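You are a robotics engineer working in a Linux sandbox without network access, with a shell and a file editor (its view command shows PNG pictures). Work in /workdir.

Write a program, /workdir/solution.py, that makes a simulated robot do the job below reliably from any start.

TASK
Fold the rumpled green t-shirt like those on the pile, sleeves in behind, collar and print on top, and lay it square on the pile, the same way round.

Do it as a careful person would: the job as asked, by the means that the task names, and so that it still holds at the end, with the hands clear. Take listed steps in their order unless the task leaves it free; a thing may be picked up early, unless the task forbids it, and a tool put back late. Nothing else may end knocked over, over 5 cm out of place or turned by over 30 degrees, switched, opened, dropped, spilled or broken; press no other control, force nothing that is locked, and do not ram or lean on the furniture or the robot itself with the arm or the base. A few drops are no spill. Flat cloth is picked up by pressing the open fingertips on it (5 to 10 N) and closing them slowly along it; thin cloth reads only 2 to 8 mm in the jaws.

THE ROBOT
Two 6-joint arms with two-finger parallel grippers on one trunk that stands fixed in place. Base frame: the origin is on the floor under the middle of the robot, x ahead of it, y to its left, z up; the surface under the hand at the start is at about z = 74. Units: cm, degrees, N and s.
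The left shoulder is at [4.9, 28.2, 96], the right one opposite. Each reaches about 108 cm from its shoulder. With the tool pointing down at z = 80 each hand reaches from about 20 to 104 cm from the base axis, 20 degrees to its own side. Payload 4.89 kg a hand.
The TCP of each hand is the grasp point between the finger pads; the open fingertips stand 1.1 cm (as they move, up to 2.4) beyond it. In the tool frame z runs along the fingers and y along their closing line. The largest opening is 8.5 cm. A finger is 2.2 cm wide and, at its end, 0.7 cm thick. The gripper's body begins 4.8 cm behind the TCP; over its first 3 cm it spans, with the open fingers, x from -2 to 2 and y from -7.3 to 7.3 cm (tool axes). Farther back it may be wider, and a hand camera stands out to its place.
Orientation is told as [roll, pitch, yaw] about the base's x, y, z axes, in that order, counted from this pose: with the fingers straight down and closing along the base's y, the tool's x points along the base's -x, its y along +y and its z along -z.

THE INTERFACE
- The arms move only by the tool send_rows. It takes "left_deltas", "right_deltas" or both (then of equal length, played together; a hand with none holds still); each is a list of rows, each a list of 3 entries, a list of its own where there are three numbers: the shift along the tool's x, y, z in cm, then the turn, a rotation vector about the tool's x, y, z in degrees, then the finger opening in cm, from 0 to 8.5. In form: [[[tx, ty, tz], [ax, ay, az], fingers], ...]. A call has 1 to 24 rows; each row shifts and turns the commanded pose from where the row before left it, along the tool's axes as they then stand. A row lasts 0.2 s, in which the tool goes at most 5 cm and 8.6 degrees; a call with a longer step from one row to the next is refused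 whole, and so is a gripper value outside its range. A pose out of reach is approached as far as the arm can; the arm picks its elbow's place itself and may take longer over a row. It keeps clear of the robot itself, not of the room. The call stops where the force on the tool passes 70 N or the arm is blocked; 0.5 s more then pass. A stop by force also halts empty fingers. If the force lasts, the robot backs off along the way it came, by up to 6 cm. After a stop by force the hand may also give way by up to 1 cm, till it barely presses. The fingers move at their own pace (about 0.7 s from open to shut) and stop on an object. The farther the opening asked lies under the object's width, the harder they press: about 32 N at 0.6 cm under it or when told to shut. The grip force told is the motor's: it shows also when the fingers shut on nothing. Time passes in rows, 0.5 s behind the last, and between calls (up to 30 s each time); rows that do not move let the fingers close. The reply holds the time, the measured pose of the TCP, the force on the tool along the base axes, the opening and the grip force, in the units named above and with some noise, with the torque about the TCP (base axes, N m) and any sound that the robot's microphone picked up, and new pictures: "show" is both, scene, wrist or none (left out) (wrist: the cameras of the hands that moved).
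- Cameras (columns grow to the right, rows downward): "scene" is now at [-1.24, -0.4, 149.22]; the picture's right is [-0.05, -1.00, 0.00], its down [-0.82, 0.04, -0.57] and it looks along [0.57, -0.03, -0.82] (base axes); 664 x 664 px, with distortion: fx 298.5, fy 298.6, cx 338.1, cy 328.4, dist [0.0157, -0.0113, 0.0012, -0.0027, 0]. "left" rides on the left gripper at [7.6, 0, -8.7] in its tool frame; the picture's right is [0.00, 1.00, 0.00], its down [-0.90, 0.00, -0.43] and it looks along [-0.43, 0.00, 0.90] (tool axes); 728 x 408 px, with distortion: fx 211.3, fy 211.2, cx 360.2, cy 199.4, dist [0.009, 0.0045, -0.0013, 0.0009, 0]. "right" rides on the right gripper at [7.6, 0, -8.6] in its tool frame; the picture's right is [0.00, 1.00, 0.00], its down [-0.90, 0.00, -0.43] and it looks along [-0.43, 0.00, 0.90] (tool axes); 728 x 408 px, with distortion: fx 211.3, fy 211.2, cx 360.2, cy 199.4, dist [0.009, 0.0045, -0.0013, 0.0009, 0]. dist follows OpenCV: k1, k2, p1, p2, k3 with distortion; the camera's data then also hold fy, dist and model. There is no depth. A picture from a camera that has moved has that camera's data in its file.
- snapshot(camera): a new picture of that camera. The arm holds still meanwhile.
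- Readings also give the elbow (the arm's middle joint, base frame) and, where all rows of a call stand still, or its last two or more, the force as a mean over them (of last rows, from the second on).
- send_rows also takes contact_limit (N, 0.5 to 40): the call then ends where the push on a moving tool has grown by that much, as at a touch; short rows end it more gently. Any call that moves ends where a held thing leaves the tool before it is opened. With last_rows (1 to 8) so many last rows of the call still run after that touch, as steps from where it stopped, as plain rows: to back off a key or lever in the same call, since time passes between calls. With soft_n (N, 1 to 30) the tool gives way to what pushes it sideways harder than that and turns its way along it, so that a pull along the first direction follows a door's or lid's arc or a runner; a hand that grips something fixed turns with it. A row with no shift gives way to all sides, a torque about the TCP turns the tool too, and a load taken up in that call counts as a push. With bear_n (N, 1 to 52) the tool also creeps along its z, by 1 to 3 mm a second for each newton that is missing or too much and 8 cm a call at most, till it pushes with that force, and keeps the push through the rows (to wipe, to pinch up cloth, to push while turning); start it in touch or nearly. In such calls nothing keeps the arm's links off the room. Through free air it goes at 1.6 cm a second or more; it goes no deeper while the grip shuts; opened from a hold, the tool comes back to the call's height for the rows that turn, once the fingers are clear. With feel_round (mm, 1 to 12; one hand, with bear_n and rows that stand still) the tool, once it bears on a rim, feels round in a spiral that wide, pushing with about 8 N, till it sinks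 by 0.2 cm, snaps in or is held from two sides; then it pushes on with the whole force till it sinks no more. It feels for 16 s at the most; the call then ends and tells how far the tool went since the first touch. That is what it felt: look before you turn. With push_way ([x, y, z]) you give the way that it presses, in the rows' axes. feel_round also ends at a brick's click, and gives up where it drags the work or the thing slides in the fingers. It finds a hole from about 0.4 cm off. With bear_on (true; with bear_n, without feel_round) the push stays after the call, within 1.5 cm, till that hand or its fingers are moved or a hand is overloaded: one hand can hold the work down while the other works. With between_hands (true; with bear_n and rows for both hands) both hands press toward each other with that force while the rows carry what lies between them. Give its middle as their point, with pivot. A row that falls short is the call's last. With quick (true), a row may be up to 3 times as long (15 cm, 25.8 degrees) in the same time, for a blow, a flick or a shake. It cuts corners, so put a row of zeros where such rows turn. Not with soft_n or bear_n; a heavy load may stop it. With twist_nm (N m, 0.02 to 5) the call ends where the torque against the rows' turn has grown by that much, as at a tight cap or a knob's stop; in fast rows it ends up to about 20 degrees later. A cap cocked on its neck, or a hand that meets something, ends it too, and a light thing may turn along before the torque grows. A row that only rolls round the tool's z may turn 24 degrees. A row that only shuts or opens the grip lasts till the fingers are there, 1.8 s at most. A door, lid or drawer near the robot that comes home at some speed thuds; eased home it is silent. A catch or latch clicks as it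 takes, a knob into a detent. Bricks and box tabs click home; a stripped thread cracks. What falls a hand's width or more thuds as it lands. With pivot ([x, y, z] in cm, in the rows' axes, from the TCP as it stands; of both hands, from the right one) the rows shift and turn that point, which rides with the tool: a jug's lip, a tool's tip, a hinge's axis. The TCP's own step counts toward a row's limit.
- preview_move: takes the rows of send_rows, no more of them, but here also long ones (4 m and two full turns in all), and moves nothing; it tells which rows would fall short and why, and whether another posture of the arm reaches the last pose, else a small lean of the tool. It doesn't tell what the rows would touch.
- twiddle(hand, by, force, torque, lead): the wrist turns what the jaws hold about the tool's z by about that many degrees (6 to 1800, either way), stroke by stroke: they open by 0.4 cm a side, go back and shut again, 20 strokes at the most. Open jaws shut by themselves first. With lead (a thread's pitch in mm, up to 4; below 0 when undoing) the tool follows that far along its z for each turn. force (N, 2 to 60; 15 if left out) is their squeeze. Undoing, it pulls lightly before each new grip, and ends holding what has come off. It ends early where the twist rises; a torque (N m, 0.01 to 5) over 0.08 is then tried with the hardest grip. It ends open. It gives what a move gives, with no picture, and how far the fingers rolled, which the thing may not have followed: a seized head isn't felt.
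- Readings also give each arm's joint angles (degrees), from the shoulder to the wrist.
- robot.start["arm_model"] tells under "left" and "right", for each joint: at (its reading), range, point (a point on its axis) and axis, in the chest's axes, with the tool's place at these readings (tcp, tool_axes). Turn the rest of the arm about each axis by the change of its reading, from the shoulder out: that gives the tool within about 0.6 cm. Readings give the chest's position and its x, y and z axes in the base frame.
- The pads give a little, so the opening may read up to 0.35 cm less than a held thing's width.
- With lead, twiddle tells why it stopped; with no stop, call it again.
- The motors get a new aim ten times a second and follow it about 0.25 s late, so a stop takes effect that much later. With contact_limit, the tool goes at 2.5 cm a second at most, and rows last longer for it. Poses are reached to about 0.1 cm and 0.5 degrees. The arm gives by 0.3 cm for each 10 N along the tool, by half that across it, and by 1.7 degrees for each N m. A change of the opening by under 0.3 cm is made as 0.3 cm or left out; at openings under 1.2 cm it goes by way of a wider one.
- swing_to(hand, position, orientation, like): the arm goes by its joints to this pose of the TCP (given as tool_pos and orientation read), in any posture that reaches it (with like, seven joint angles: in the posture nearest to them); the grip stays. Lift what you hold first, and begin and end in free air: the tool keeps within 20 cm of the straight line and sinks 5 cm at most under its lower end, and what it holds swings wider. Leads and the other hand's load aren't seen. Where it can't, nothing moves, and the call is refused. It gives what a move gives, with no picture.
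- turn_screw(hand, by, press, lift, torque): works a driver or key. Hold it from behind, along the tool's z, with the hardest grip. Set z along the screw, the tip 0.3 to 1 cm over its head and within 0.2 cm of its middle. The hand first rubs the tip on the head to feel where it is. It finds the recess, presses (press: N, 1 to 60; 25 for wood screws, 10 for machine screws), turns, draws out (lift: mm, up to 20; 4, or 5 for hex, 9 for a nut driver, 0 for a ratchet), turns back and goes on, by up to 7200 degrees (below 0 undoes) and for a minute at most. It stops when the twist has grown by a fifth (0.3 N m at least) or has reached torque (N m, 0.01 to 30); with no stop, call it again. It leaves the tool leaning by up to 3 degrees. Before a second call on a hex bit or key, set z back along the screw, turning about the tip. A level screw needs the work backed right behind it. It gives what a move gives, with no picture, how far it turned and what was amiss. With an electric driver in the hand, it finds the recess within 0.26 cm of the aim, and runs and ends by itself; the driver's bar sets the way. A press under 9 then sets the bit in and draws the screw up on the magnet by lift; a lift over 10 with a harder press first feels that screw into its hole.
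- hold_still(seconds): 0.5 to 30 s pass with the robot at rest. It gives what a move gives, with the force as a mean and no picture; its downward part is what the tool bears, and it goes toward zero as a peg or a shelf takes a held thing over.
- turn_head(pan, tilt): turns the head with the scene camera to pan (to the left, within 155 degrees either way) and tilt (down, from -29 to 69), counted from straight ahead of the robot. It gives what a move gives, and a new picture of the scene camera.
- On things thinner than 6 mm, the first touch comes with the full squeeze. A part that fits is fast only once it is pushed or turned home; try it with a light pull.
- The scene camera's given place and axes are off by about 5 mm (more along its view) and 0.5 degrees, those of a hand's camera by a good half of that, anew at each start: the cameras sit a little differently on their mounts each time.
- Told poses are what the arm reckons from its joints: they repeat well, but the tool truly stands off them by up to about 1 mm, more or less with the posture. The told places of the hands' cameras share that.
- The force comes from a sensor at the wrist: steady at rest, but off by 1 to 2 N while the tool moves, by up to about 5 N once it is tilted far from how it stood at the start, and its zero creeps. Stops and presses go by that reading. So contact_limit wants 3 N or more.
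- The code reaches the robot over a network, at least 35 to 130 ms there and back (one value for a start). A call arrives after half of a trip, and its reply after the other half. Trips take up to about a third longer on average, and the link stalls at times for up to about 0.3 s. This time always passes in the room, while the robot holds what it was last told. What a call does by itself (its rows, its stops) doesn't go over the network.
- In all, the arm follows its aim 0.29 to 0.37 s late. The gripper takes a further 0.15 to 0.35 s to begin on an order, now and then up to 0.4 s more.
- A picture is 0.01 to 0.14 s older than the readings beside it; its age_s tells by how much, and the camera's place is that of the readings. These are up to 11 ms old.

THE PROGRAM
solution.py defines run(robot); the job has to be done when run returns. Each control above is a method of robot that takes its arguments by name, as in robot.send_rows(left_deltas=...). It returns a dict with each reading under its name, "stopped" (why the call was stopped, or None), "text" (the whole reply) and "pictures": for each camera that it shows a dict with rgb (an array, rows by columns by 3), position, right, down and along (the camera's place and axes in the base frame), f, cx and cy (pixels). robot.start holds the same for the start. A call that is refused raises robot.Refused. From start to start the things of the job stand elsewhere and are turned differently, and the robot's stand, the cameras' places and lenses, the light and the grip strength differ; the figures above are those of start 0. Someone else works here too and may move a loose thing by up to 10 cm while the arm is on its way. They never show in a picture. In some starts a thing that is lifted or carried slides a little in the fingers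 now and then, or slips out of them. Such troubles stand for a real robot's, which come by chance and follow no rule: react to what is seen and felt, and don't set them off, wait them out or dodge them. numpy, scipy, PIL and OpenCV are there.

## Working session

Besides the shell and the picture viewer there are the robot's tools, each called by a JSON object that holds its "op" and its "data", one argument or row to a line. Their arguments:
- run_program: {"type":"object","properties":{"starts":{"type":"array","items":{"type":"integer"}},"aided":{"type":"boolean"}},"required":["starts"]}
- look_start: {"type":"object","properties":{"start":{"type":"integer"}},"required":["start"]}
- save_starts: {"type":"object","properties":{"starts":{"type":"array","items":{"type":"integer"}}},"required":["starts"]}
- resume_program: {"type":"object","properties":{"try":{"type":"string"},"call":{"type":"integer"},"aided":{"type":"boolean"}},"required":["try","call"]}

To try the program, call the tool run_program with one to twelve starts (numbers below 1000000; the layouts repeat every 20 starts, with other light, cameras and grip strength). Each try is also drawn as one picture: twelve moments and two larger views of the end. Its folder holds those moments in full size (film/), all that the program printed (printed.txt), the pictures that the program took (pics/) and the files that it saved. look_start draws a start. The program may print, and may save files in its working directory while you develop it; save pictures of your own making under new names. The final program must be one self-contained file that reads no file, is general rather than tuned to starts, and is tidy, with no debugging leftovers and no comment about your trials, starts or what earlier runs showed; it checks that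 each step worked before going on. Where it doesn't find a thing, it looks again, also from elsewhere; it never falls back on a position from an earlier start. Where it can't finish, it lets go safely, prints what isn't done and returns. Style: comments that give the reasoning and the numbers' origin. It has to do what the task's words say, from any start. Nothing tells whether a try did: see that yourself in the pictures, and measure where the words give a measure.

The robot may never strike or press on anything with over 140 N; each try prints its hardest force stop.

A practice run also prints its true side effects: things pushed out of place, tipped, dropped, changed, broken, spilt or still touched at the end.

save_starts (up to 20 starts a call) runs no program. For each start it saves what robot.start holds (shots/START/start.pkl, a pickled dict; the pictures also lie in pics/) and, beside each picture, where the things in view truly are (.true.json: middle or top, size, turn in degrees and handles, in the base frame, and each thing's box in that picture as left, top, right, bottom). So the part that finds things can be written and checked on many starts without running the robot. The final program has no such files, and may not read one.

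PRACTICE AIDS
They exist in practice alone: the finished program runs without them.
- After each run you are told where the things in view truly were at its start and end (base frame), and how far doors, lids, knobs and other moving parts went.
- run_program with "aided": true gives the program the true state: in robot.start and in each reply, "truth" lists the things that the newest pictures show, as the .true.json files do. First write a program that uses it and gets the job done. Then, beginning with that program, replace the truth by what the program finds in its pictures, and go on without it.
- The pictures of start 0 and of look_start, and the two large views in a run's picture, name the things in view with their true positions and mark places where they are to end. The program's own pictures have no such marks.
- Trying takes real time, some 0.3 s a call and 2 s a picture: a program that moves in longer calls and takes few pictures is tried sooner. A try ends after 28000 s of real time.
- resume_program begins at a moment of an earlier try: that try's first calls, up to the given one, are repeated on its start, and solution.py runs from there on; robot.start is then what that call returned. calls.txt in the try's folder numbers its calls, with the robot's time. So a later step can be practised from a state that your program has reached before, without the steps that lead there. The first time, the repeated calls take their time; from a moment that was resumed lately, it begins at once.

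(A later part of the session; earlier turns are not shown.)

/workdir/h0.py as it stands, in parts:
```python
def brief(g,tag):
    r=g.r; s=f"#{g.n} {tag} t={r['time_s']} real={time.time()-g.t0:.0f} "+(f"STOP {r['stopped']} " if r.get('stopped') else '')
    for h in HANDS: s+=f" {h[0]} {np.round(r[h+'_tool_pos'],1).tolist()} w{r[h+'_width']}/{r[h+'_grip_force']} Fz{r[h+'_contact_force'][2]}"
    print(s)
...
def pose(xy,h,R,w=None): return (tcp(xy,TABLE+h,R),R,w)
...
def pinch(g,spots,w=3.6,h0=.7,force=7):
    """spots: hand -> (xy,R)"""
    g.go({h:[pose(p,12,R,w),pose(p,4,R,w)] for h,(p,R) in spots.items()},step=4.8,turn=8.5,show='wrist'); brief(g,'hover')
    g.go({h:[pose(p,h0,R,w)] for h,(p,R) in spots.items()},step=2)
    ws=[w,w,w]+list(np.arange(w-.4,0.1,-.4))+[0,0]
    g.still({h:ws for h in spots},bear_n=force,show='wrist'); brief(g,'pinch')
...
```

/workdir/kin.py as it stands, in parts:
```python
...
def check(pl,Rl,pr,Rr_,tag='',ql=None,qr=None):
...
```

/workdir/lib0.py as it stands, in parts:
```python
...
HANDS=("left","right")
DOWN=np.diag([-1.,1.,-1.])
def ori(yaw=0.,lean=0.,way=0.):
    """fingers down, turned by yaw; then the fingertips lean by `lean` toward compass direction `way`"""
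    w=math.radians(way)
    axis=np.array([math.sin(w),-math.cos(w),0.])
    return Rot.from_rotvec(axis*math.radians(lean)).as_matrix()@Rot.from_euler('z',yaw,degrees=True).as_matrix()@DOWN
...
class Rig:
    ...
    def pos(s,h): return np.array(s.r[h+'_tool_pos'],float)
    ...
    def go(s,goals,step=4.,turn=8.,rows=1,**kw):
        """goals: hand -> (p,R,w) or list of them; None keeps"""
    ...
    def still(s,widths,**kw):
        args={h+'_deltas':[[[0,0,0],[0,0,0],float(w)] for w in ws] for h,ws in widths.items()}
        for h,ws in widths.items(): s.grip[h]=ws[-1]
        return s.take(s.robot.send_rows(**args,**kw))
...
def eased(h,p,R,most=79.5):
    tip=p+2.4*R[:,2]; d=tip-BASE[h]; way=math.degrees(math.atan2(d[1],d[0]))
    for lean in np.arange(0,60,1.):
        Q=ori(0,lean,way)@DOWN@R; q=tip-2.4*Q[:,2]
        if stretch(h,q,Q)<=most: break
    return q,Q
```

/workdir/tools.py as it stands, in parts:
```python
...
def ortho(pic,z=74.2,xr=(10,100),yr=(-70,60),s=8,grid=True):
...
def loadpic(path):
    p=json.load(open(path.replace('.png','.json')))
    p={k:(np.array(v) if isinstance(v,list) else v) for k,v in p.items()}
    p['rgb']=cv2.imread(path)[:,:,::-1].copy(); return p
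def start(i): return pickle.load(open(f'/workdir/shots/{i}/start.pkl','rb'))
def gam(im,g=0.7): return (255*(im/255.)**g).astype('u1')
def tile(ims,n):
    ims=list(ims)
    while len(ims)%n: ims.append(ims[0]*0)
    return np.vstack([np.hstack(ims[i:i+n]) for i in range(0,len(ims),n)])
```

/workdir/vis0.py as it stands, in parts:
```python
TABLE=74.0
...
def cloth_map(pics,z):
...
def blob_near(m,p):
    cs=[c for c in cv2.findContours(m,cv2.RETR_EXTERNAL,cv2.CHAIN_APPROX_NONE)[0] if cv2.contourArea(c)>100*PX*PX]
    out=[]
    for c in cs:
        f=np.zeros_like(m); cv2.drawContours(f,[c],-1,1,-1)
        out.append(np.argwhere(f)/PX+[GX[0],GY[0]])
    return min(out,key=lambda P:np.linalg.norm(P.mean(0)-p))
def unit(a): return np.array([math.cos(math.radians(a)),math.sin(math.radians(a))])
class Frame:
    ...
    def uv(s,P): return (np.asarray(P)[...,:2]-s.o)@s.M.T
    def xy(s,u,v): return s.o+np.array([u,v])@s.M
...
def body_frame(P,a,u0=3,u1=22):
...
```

View /workdir/v/s.png

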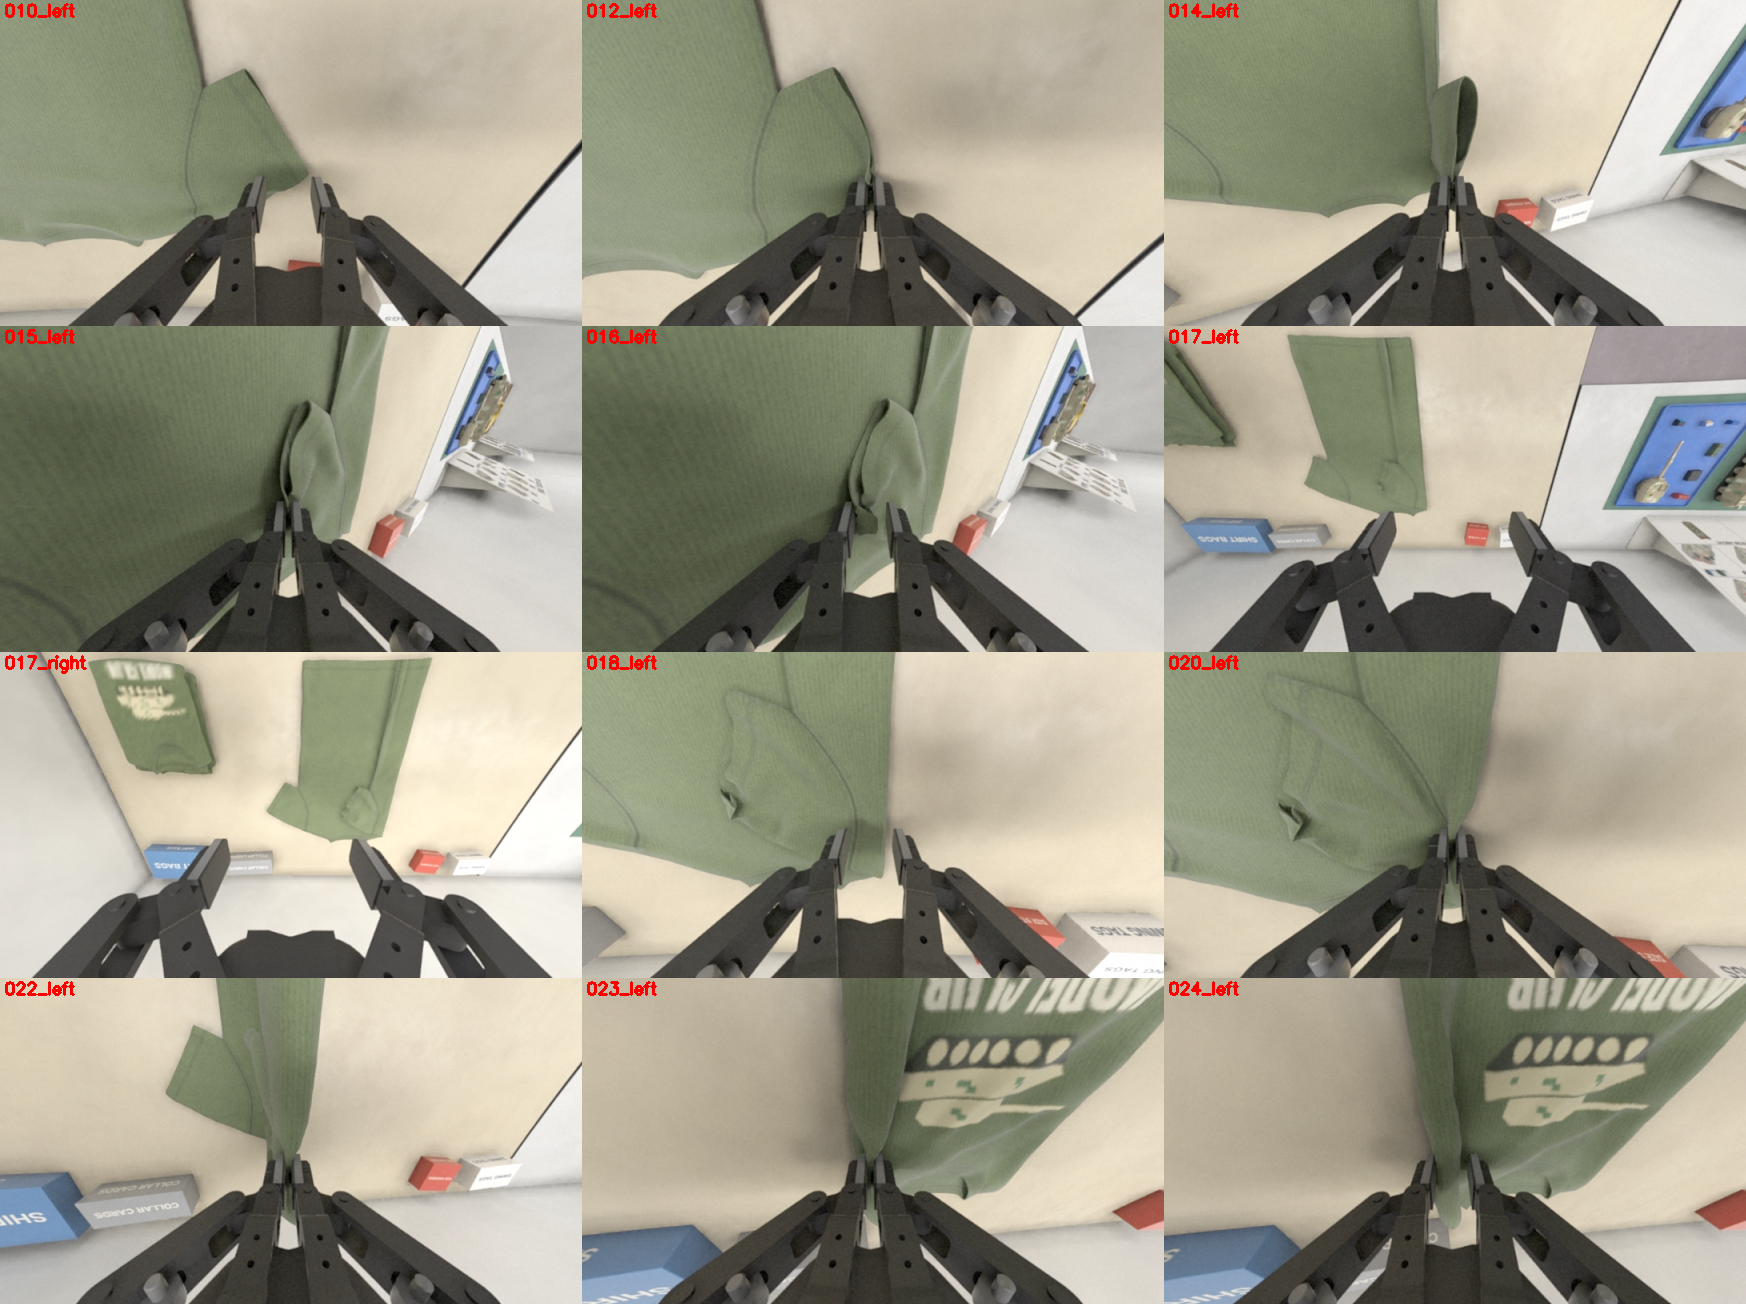

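```bash
cd /workdir && python3 - <<'E'
import glob,json
for t in json.load(open(glob.glob('/workdir/shots/3/pics/*scene.true.json')[0]))['things']: print(t)
E
ls runs/006_start3 runs/006_start3/film; cat > t.py <<'E'
from kin import *
from lib0 import *
def P(xy,h,R): return np.array([xy[0],xy[1],74+h])-R[:,2]*2.4
for pile in ([43.4,-47.8],[58.4,-47.8],[43.4,-37.8]):
  for sl,sr in ((20,10),(15,0),(10,0),(0,0),(20,5)):
    for dx,h,fw in ((14,25,30),(-10,5.3,0),(-14,7,0)):
        pl=np.array(pile)+[dx,7.3]; pr=np.array(pile)+[dx,-7.3]
        Rl=ori(0,fw,0)@DOWN@ori(-90,sl,-90); Rr_=ori(0,fw,0)@DOWN@ori(-90,sr,-90)
        a=eased('left',P(pl,h,Rl),Rl); b=eased('right',P(pr,h,Rr_),Rr_)
        check(*a,*b,f"{pile[0]:.0f},{pile[1]:.0f} s{sl},{sr} dx{dx} ez{np.degrees(Rot.from_matrix(a[1]@Rl.T).magnitude()):.0f}")
E
python3 t.py
```

```text
{'name': 'green t-shirt', 'centre': [56.3, 0.7, 74.9], 'corners': [[34.2, 10.4, 74.3], [52.3, -20.0, 74.2], [75.5, -9.4, 74.2], [68.7, 25.8, 74.3]], 'top_z': 80.2, 'own_corners': [[47.2, -7.4, 74.2], [34.2, 10.4, 74.3], [69.6, 25.0, 74.2], [53.5, -20.1, 74.1]], 'lies_open': 0.68, 'neck': [75.8, -3.4, 74.2], 'box': [281, 293, 414, 401]}
{'name': 'folded green t-shirt', 'centre': [48.4, -42.8, 77.1], 'size': [21.5, 24.4, 2.1], 'yaw': -89.0, 'tilt': 0, 'foot_top_z': [76.1, 78.1], 'box': [454, 333, 544, 402]}
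{'name': 'folded green t-shirt', 'centre': [49.2, -42.3, 75.0], 'size': [21.5, 24.4, 2.1], 'yaw': -91.0, 'tilt': 0, 'foot_top_z': [73.8, 76.2], 'box': [450, 334, 534, 403]}
{'name': 'box of shirt bags', 'centre': [91.4, -48.5, 76.0], 'size': [22.0, 12.0, 4.0], 'yaw': -92.0, 'tilt': 0, 'foot_top_z': [74.0, 78.0], 'box': [447, 257, 514, 289]}
{'name': 'box of collar cards', 'centre': [91.4, -25.5, 76.5], 'size': [16.0, 6.0, 5.0], 'yaw': -87.0, 'tilt': 0, 'foot_top_z': [74.0, 79.0], 'box': [398, 259, 443, 279]}
runs/006_start3:
calls.txt
film
film.png
pics
printed.txt
solution.py

runs/006_start3/film:
00_75s.png
01_79s.png
02_84s.png
03_95s.png
04_97s.png
05_100s.png
06_103s.png
07_106s.png
08_108s.png
09_112s.png
10_116s.png
11_119s.png
43,-48 s20,10 dx14 ez0 err 0.0 0.0 elb 43 130 q5 100 83 q6 -46 62 gap 3.0 grip/cam ymin -62.0 w1 low 90 sh
43,-48 s20,10 dx-10 ez0 err 0.0 0.0 elb 68 156 q5 80 97 q6 -29 45 gap 3.0 grip/cam ymin -57.6 w1 low 86 cam
43,-48 s20,10 dx-14 ez0 err 0.0 0.0 elb 71 160 q5 81 96 q6 -26 37 gap 1.1 w3/sh ymin -56.7 w3 low 88 cam
43,-48 s15,0 dx14 ez0  err 0.0 0.0 elb 35 127 q5 104 72 q6 -44 56 gap 4.1 w3/cam ymin -64.7 w1 low 90 sh
43,-48 s15,0 dx-10 ez0 err 0.0 0.0 elb 63 152 q5 83 90 q6 -29 38 gap 4.0 w2/sh ymin -60.1 w1 low 87 cam
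43,-48 s15,0 dx-14 ez0 err 0.0 0.0 elb 65 156 q5 83 90 q6 -26 31 gap 0.0 w3/sh ymin -59.2 w3 low 89 cam
43,-48 s10,0 dx14 ez1  err 0.0 0.0 elb 28 127 q5 108 72 q6 -42 56 gap 3.2 w3/cam ymin -64.7 w1 low 90 sh
43,-48 s10,0 dx-10 ez0 err 0.0 0.0 elb 56 152 q5 85 90 q6 -28 38 gap 3.0 w3/cam ymin -60.1 w1 low 88 cam
43,-48 s10,0 dx-14 ez0 err 0.0 0.0 elb 59 156 q5 86 90 q6 -26 31 gap 0.5 w3/sh ymin -59.2 w3 low 90 cam
43,-48 s0,0 dx14 ez11  err 0.0 0.0 elb 28 127 q5 114 72 q6 -37 56 gap 2.6 w3/cam ymin -64.7 w1 low 90 sh
43,-48 s0,0 dx-10 ez0  err 0.0 0.0 elb 41 152 q5 90 90 q6 -27 38 gap 0.6 w3/cam ymin -60.1 w1 low 90 w3
43,-48 s0,0 dx-14 ez0  err 0.0 0.0 elb 45 156 q5 90 90 q6 -25 31 gap -0.8 w2/up ymin -59.2 w3 low 90 sh
43,-48 s20,5 dx14 ez0  err 0.0 0.0 elb 43 129 q5 100 77 q6 -46 59 gap 4.1 grip/cam ymin -63.3 w1 low 90 sh
43,-48 s20,5 dx-10 ez0 err 0.0 0.0 elb 68 154 q5 80 93 q6 -29 41 gap 4.1 grip/cam ymin -58.8 w1 low 86 cam
43,-48 s20,5 dx-14 ez0 err 0.0 0.0 elb 71 158 q5 81 93 q6 -26 34 gap 0.3 w3/sh ymin -57.9 w3 low 88 cam
58,-48 s20,10 dx14 ez15 err 0.0 0.0 elb 27 108 q5 94 88 q6 -51 70 gap 4.8 grip/cam ymin -64.2 w1 low 90 sh
58,-48 s20,10 dx-10 ez0 err 0.0 0.0 elb 49 134 q5 78 99 q6 -37 60 gap 3.0 grip/cam ymin -62.1 w1 low 86 cam
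58,-48 s20,10 dx-14 ez0 err 0.0 0.0 elb 55 139 q5 78 98 q6 -35 57 gap 3.0 grip/cam ymin -61.2 w1 low 88 cam
58,-48 s15,0 dx14 ez20 err 0.0 0.0 elb 27 106 q5 98 76 q6 -50 65 gap 6.9 grip/cam ymin -67.5 w1 low 90 sh
58,-48 s15,0 dx-10 ez0 err 0.0 0.0 elb 42 131 q5 81 90 q6 -37 55 gap 4.1 w3/cam ymin -65.2 w1 low 87 cam
58,-48 s15,0 dx-14 ez0 err 0.0 0.0 elb 49 136 q5 81 90 q6 -35 52 gap 4.1 w3/cam ymin -64.2 w1 low 89 cam
58,-48 s10,0 dx14 ez26 err 0.0 0.0 elb 27 106 q5 103 76 q6 -48 65 gap 6.8 grip/cam ymin -67.5 w1 low 90 sh
58,-48 s10,0 dx-10 ez0 err 0.0 0.0 elb 34 131 q5 84 90 q6 -37 55 gap 3.0 w3/cam ymin -65.2 w1 low 88 cam
58,-48 s10,0 dx-14 ez0 err 0.0 0.0 elb 41 136 q5 84 90 q6 -35 52 gap 3.0 w3/cam ymin -64.2 w1 low 90 cam
58,-48 s0,0 dx14 ez42  err 0.0 0.0 elb 27 106 q5 111 76 q6 -44 65 gap 7.2 grip/cam ymin -67.5 w1 low 90 sh
58,-48 s0,0 dx-10 ez7  err 0.0 0.0 elb 29 131 q5 89 90 q6 -36 55 gap 2.1 w3/cam ymin -65.2 w1 low 89 cam
58,-48 s0,0 dx-14 ez3  err 0.0 0.0 elb 27 136 q5 90 90 q6 -34 52 gap 1.3 w3/cam ymin -64.2 w1 low 90 sh
58,-48 s20,5 dx14 ez15 err 0.0 0.0 elb 27 107 q5 94 82 q6 -51 68 gap 6.0 grip/cam ymin -65.9 w1 low 90 sh
58,-48 s20,5 dx-10 ez0 err 0.0 0.0 elb 49 133 q5 78 94 q6 -37 58 gap 4.1 grip/cam ymin -63.6 w1 low 86 cam
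58,-48 s20,5 dx-14 ez0 err 0.0 0.0 elb 55 138 q5 78 94 q6 -35 55 gap 4.1 grip/cam ymin -62.7 w1 low 88 cam
43,-38 s20,10 dx14 ez0 err 0.0 0.0 elb 68 131 q5 97 91 q6 -50 74 gap 3.0 grip/cam ymin -55.4 w1 low 90 sh
43,-38 s20,10 dx-10 ez0 err 0.0 0.0 elb 89 157 q5 79 99 q6 -33 64 gap 3.0 grip/cam ymin -53.0 w1 low 86 cam
43,-38 s20,10 dx-14 ez0 err 0.0 0.0 elb 91 161 q5 80 99 q6 -30 58 gap 3.0 grip/cam ymin -51.6 w1 low 88 cam
43,-38 s15,0 dx14 ez0  err 0.0 0.0 elb 64 130 q5 101 78 q6 -48 68 gap 4.1 w3/cam ymin -58.3 w1 low 90 sh
43,-38 s15,0 dx-10 ez0 err 0.0 0.0 elb 85 156 q5 82 90 q6 -33 54 gap 4.1 w3/cam ymin -54.9 w1 low 87 cam
43,-38 s15,0 dx-14 ez0 err 0.0 0.0 elb 87 159 q5 82 90 q6 -30 48 gap 2.3 grip/sh ymin -53.0 w1 low 89 cam
43,-38 s10,0 dx14 ez0  err 0.0 0.0 elb 59 130 q5 106 78 q6 -46 68 gap 3.0 w3/cam ymin -58.3 w1 low 90 sh
43,-38 s10,0 dx-10 ez0 err 0.0 0.0 elb 80 156 q5 85 90 q6 -32 54 gap 3.0 w3/cam ymin -54.9 w1 low 88 cam
43,-38 s10,0 dx-14 ez0 err 0.0 0.0 elb 83 159 q5 85 90 q6 -29 48 gap 2.0 grip/sh ymin -53.0 w1 low 90 cam
43,-38 s0,0 dx14 ez0   err 0.0 0.0 elb 47 130 q5 113 78 q6 -41 68 gap 0.6 w3/cam ymin -58.3 w1 low 90 sh
43,-38 s0,0 dx-10 ez0  err 0.0 0.0 elb 70 156 q5 90 90 q6 -31 54 gap 0.6 w3/cam ymin -54.9 w1 low 90 w3
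43,-38 s0,0 dx-14 ez0  err 0.0 0.0 elb 72 159 q5 90 90 q6 -28 48 gap 0.6 w3/cam ymin -53.0 w1 low 90 sh
43,-38 s20,5 dx14 ez0  err 0.0 0.0 elb 68 131 q5 97 84 q6 -50 71 gap 4.1 grip/cam ymin -56.9 w1 low 90 sh
43,-38 s20,5 dx-10 ez0 err 0.0 0.0 elb 89 157 q5 79 94 q6 -33 59 gap 4.1 grip/cam ymin -53.9 w1 low 86 cam
43,-38 s20,5 dx-14 ez0 err 0.0 0.0 elb 91 160 q5 80 94 q6 -30 53 gap 3.4 grip/sh ymin -52.3 w1 low 88 cam
```

```bash
cd /workdir && cat > e.py <<'E'
def run(robot):
    g=Rig(robot)
    pile=np.array([48.4,-42.8]); top=4.1
    P=blob_near(cloth_map(robot.start['pictures'],TABLE+.6),(60,-10))
    F,W=body_frame(P,0,3,40); q=F.uv(P); Ln=q[:,0].max()
    u0=Ln-24.5; hf=W/2-2.5
    def both(c,h,fw=0,sl=12,sr=10,a=0,w=None):
        c=np.array(c); R=lambda s,y: ori(0,fw,a)@DOWN@ori(a+y,s,a-90)
        return {'left':pose(c+hf*unit(a+90),h,R(sl,-90)),'right':pose(c-hf*unit(a+90),h,R(sr,90))}
    c=F.xy(u0,0)
    b=both(c,0,a=F.a)
    pinch(g,{'left':(F.xy(u0,hf+.2),b['left'][1]),'right':(F.xy(u0,-hf+.2),b['right'][1])},w=6.,h0=1.1,force=8)
    def seq(*ps): return {h:[p[h] for p in ps] for h in HANDS}
    g.go(seq(both(c,8,0,15,7,a=F.a),both(c,29,0,20,3,a=F.a)),step=3,show='both'); brief(g,'lift')
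    g.go(seq(both(pile+[14,0],29,20,20,3),both(pile+[14,0],top+20.5,20,20,3),both(pile+[8,0],top+19.5,20,20,3),both(pile+[0,0],top+14.5,10,20,3)),step=3,show='both'); brief(g,'half')
    g.go(seq(both(pile+[-6,0],top+7,5,20,3),both(pile+[-9.3,0],top+1.7,0,20,3)),step=2,show='both'); brief(g,'down')
    g.still({h:[3] for h in HANDS})
    g.go({h:[(g.pos(h)+[-3,0,1],None,None),(g.pos(h)+[-4,0,3],None,None),(g.pos(h)+[-3,0,10],None,None)] for h in HANDS},step=2); brief(g,'wiped')
    r=g.go({'left':[([50,-5,112],ori(0),8.5)],'right':[([50,-42,108],ori(0),8.5)]},show='both'); brief(g,'end')
    print([t for t in r['truth'] if t['name']=='green t-shirt'])
    g.go({'right':([45,-22,90],ori(-90,45,-90),8.5),'left':([50,20,112],ori(0),8.5)},show='wrist')
E
cat lib0.py vis0.py h0.py e.py > solution.py
```

```text
(no output)
```

{"op": "resume_program", "data": {
  "try": "004_start3",
  "call": 22,
  "aided": true
}}

```text
start 3: the program ran to its end; ended at 115 s after 10 calls; force stops 0; side effects: none; picture: runs/007_start3/film.png
truly, at the start (base frame, cm): green t-shirt middle [56.3, 0.7, 74.9], its own corners (two of the hem, then the upper outer ends) [[47.2, -7.4, 74.2], [34.2, 10.4, 74.3], [69.6, 25.0, 74.2], [53.5, -20.1, 74.1]], the middle of its top edge [75.8, -3.4, 74.2], 68% lying open; folded green t-shirt middle [48.4, -42.8, 77.1], turned -89.0 degrees; folded green t-shirt middle [49.2, -42.3, 75.0], turned -91.0 degrees; box of shirt bags middle [91.4, -48.5, 76.0], turned -92.0 degrees; box of collar cards middle [91.4, -25.5, 76.5], turned -87.0 degrees
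truly, at the end (base frame, cm): green t-shirt middle [48.2, -43.3, 79.2], its own corners (two of the hem, then the upper outer ends) [[59.9, -39.6, 78.7], [58.5, -51.3, 79.4], [55.7, -48.4, 79.4], [53.7, -45.8, 78.7]], the middle of its top edge [60.7, -40.8, 78.7], 31% lying open; folded green t-shirt middle [48.4, -42.8, 77.1], turned -89.0 degrees; folded green t-shirt middle [49.2, -42.3, 75.0], turned -91.0 degrees
#1 hover t=82.5 real=6  l [59.9, -2.6, 80.3] w6.05/0.1 Fz0.1 r [59.9, -18.1, 80.4] w6.0/0.0 Fz0.8
#3 pinch t=93.0 real=145  l [59.9, -2.7, 76.9] w0.6/26.1 Fz7.8 r [59.8, -18.3, 77.0] w0.65/26.2 Fz7.8
#4 lift t=96.1 real=198  l [60.1, -2.5, 104.8] w0.6/25.4 Fz-0.8 r [59.9, -18.8, 105.0] w0.65/26.3 Fz0.3
#5 half t=101.0 real=274  l [48.0, -34.2, 95.1] w0.6/26.2 Fz-0.6 r [48.1, -50.4, 95.1] w0.65/25.5 Fz1.0
#6 down t=103.7 real=328  l [39.2, -34.1, 82.1] w0.6/25.1 Fz0.5 r [39.1, -50.5, 82.3] w0.65/25.6 Fz2.0
#8 wiped t=107.9 real=402  l [36.2, -34.1, 92.0] w3.0/0.1 Fz-0.3 r [36.0, -50.5, 92.2] w3.05/0.0 Fz0.4
#9 end t=111.2 real=410  l [50.0, -4.9, 112.0] w8.52/0.1 Fz0.2 r [50.0, -42.0, 108.0] w8.52/0.1 Fz0.5
[{'name': 'green t-shirt', 'centre': [48.2, -43.3, 79.2], 'corners': [[37.1, -32.4, 80.1], [36.7, -53.7, 78.8], [57.2, -55.2, 80.5], [59.1, -31.6, 78.7]], 'top_z': 82.4, 'own_corners': [[59.9, -39.6, 78.7], [58.5, -51.3, 79.4], [55.7, -48.4, 79.4], [53.7, -45.8, 78.7]], 'lies_open': 0.31, 'neck': [60.7, -40.8, 78.7]}]
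```

```bash
cd /workdir && ls runs/007_start3/pics | grep png | tr '\n' ' '; cat > t.py <<'E'
from tools import *
import glob
d='runs/007_start3/pics/'
fs=sorted(glob.glob(d+'*right.png')); sc=sorted(glob.glob(d+'*scene.png'))
ims=[gam(ortho(loadpic(fs[-2]),z=79.5,xr=(30,68),yr=(-62,-24),s=16),.6),gam(ortho(loadpic(sc[-1]),z=79.5,xr=(30,68),yr=(-62,-24),s=16),.6),gam(cv2.resize(cv2.imread(sc[1])[190:330,310:450],(608,608),interpolation=cv2.INTER_CUBIC),.6)]
a=tile(ims,3)
b=gam(cv2.resize(cv2.imread(fs[-1]),None,fx=2.5,fy=2.5),.6)
b=cv2.resize(b,(a.shape[1],b.shape[0]))
cv2.imwrite('v/a2.png',np.vstack([a,b[250:650]]))
E
python3 t.py
```

```text
033_left.png 033_right.png 033_scene.png 034_left.png 034_right.png 037_left.png 037_right.png 039_left.png 039_right.png 039_scene.png 040_left.png 040_right.png 040_scene.png 041_left.png 041_right.png 041_scene.png 044_left.png 044_right.png 044_scene.png 045_left.png 045_right.png 
```

View /workdir/v/a2.png

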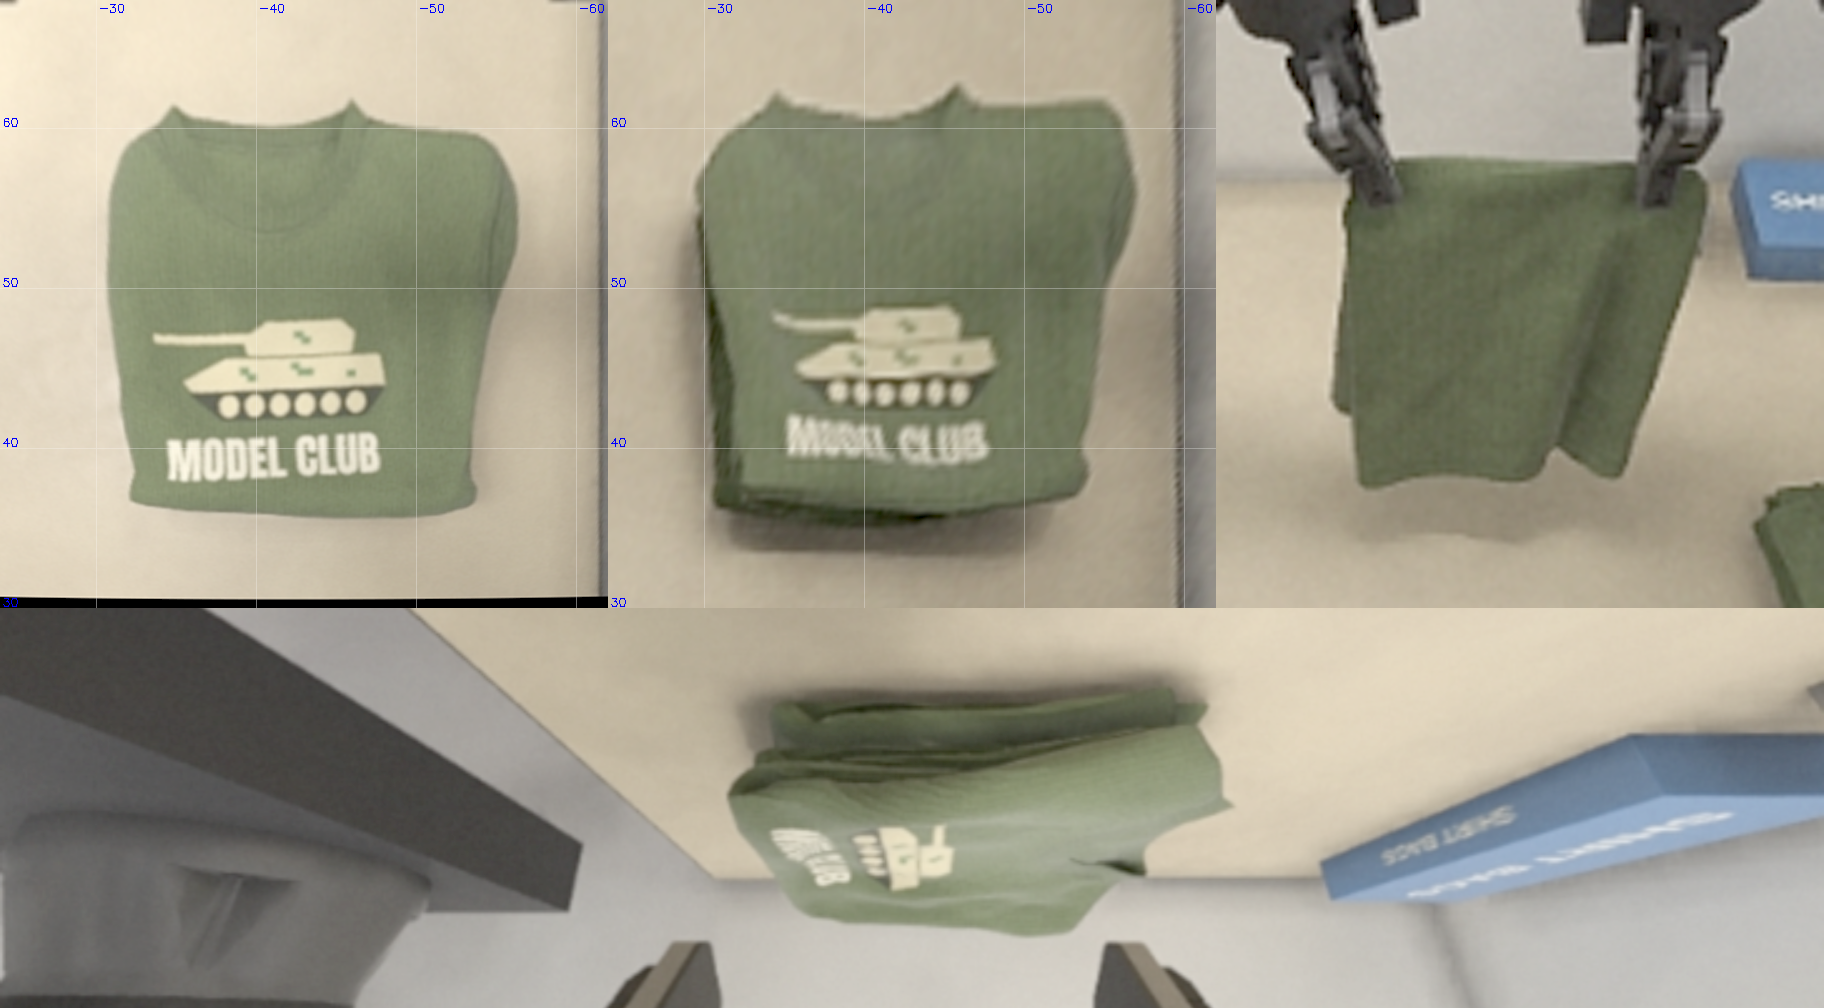

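```bash
cd /workdir && cat > e.py <<'E'
def T(r): print('   T',[{k:t[k] for k in ('corners','own_corners','top_z','neck')} for t in r['truth'] if t['name']=='green t-shirt'])
def run(robot):
    g=Rig(robot)
    pile=np.array([48.4,-42.8]); top=4.1
    P=blob_near(cloth_map(robot.start['pictures'],TABLE+.6),(60,-10))
    F,W=body_frame(P,0,3,40); q=F.uv(P); Ln=q[:,0].max()
    R=ori(F.a-90); v=-W/2+.9
    g.go({'left':[pose(F.xy(44,v+5),14,R,1.6),pose(F.xy(44,v),4,R,1.6)],'right':[pose(F.xy(19,v-5),14,ori(F.a+90),1.6),pose(F.xy(19,v),4,ori(F.a+90),1.6)]},step=4.8,turn=8.5)
    for i in range(5):
        ul,ur=44-4.3*i,19-4.3*i
        w=lambda h:{'left':pose(F.xy(ul,v),h,R,1.6),'right':pose(F.xy(ur,v),h,ori(F.a+90),1.6)}
        ps=[w(3),w(1),w(0),w(0),w(0)]
        g.go({h:[(g.pos(h)+[0,0,2.5],None,None)]+[p[h] for p in ps] for h in HANDS},step=3,show='wrist' if i==1 else None); brief(g,'dab')
    r=g.go({h:[(g.pos(h)+[0,0,6],None,None),([60,y,114],ori(0),8.5)] for h,y in (('left',13),('right',-27))},step=4.8,turn=8.5,show='both'); T(r)
    P=blob_near(cloth_map(r['pictures'],TABLE+.6),(60,-10))
    F,W=body_frame(P,0,3,40); q=F.uv(P); Ln=q[:,0].max(); print(W,Ln)
    u0=Ln-24.5; hf=W/2-2.3
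    def both(c,h,fw=0,sl=12,sr=5,a=0,w=None):
        c=np.array(c); R=lambda s,y: ori(0,fw,a)@DOWN@ori(a+y,s,a-90)
        return {'left':pose(c+hf*unit(a+90),h,R(sl,-90)),'right':pose(c-hf*unit(a+90),h,R(sr,90))}
    c=F.xy(u0,0)
    b=both(c,0,a=F.a)
    pinch(g,{'left':(F.xy(u0,hf),b['left'][1]),'right':(F.xy(u0,-hf),b['right'][1])},w=6.,h0=1.1,force=8)
    def seq(*ps): return {h:[p[h] for p in ps] for h in HANDS}
    g.go(seq(both(c,8,a=F.a),both(c,29,a=F.a)),step=3,show='both'); brief(g,'lift')
    g.go(seq(both(pile+[14,0],29,20),both(pile+[14,0],top+20.5,20),both(pile+[8,0],top+19.5,20),both(pile+[0,0],top+14.5,10)),step=3,show='both'); brief(g,'half')
    g.go(seq(both(pile+[-6,0],top+7,5),both(pile+[-9.3,0],top+1.7,0)),step=2,show='both'); brief(g,'down')
    g.still({h:[3] for h in HANDS})
    g.go({h:[(g.pos(h)+[-3,0,1],None,None),(g.pos(h)+[-4,0,3],None,None),(g.pos(h)+[-3,0,10],None,None)] for h in HANDS},step=2); brief(g,'wiped')
    r=g.go({'left':[([50,-5,112],ori(0),8.5)],'right':[([50,-42,108],ori(0),8.5)]},show='both'); brief(g,'end'); T(r)
    g.go({'right':([45,-22,90],ori(-90,45,-90),8.5),'left':([50,20,112],ori(0),8.5)},show='wrist')
E
cat lib0.py vis0.py h0.py e.py > solution.py
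```

```text
(no output)
```

{"op": "resume_program", "data": {
  "try": "004_start3",
  "call": 22,
  "aided": true
}}

```text
start 3: the program ran to its end; ended at 135 s after 17 calls; force stops 1, the hardest at 70 N; side effects: none; picture: runs/008_start3/film.png
truly, at the start (base frame, cm): green t-shirt middle [56.3, 0.7, 74.9], its own corners (two of the hem, then the upper outer ends) [[47.2, -7.4, 74.2], [34.2, 10.4, 74.3], [69.6, 25.0, 74.2], [53.5, -20.1, 74.1]], the middle of its top edge [75.8, -3.4, 74.2], 68% lying open; folded green t-shirt middle [48.4, -42.8, 77.1], turned -89.0 degrees; folded green t-shirt middle [49.2, -42.3, 75.0], turned -91.0 degrees; box of shirt bags middle [91.4, -48.5, 76.0], turned -92.0 degrees; box of collar cards middle [91.4, -25.5, 76.5], turned -87.0 degrees
truly, at the end (base frame, cm): green t-shirt middle [47.8, -42.9, 79.2], its own corners (two of the hem, then the upper outer ends) [[60.6, -38.5, 79.1], [59.9, -51.3, 79.2], [52.7, -45.0, 78.8], [53.7, -43.6, 78.7]], the middle of its top edge [59.9, -41.9, 79.1], 31% lying open; folded green t-shirt middle [48.4, -42.8, 77.1], turned -89.0 degrees; folded green t-shirt middle [49.2, -42.3, 75.0], turned -91.0 degrees
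#2 dab t=85.1 real=27  l [79.8, -20.1, 77.0] w1.63/0.4 Fz12.2 r [55.4, -20.3, 76.8] w1.61/0.0 Fz13.4
#3 dab t=87.3 real=67  l [75.7, -20.3, 76.8] w1.73/1.6 Fz19.2 r [51.0, -20.4, 76.9] w1.63/0.7 Fz25.7
#4 dab t=89.6 real=104  l [71.8, -20.6, 76.7] w1.63/1.1 Fz25.5 r [46.7, -20.2, 76.8] w1.68/1.6 Fz38.4
#5 dab t=91.6 real=140 STOP stopped in row 7 (right hand): the force on the tool passed its limit at 70 N (the readings are from after the stop); the commanded pose is now the measured one  l [67.4, -20.5, 76.8] w1.61/0.0 Fz4.3 r [42.4, -20.2, 76.8] w1.75/2.3 Fz36.2
#6 dab t=93.8 real=179  l [63.2, -20.5, 76.8] w1.61/0.6 Fz10.2 r [38.2, -20.2, 76.8] w1.61/0.3 Fz14.7
   T [{'corners': [[35.7, -0.6, 74.2], [36.8, -22.1, 74.8], [79.9, -23.0, 75.4], [82.3, -2.0, 75.6]], 'own_corners': [[35.8, -8.3, 74.2], [36.7, -17.5, 74.1], [74.1, -11.2, 74.5], [72.6, -17.5, 74.1]], 'top_z': 76.4, 'neck': [82.7, -11.3, 74.2]}]
20.806581781932472 48.54054164784688
#8 hover t=101.1 real=201  l [60.3, -2.5, 80.3] w6.05/0.1 Fz-0.3 r [60.2, -19.2, 80.4] w6.05/0.1 Fz1.0
#10 pinch t=113.4 real=383  l [60.4, -2.8, 76.9] w0.84/12.5 Fz8.4 r [60.1, -19.1, 76.9] w0.77/13.7 Fz7.5
#11 lift t=116.2 real=428  l [60.4, -2.6, 104.9] w0.79/10.8 Fz-1.1 r [60.2, -19.0, 105.0] w0.77/13.1 Fz0.2
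#12 half t=121.1 real=485  l [47.9, -34.2, 95.0] w0.77/10.4 Fz0.3 r [48.1, -50.7, 95.1] w0.77/12.8 Fz0.8
#13 down t=123.8 real=537  l [39.1, -34.2, 82.2] w0.77/11.3 Fz0.7 r [39.0, -50.7, 82.2] w0.77/13.1 Fz2.1
#15 wiped t=128.2 real=607  l [36.2, -34.1, 92.2] w3.0/0.0 Fz-0.6 r [36.0, -50.6, 92.2] w3.05/0.1 Fz1.0
#16 end t=131.6 real=615  l [50.1, -5.0, 111.9] w8.52/0.0 Fz-0.3 r [50.1, -42.1, 108.0] w8.52/0.1 Fz1.0
   T [{'corners': [[36.6, -32.4, 80.5], [36.7, -53.5, 78.8], [59.2, -54.4, 78.1], [59.7, -31.5, 78.2]], 'own_corners': [[60.6, -38.5, 79.1], [59.9, -51.3, 79.2], [52.7, -45.0, 78.8], [53.7, -43.6, 78.7]], 'top_z': 81.5, 'neck': [59.9, -41.9, 79.1]}]
```

```bash
cd /workdir && sed -i 's/007_start3/008_start3/; s/sc\[1\]/sc[2]/' t.py && python3 t.py
```

```text
(no output)
```

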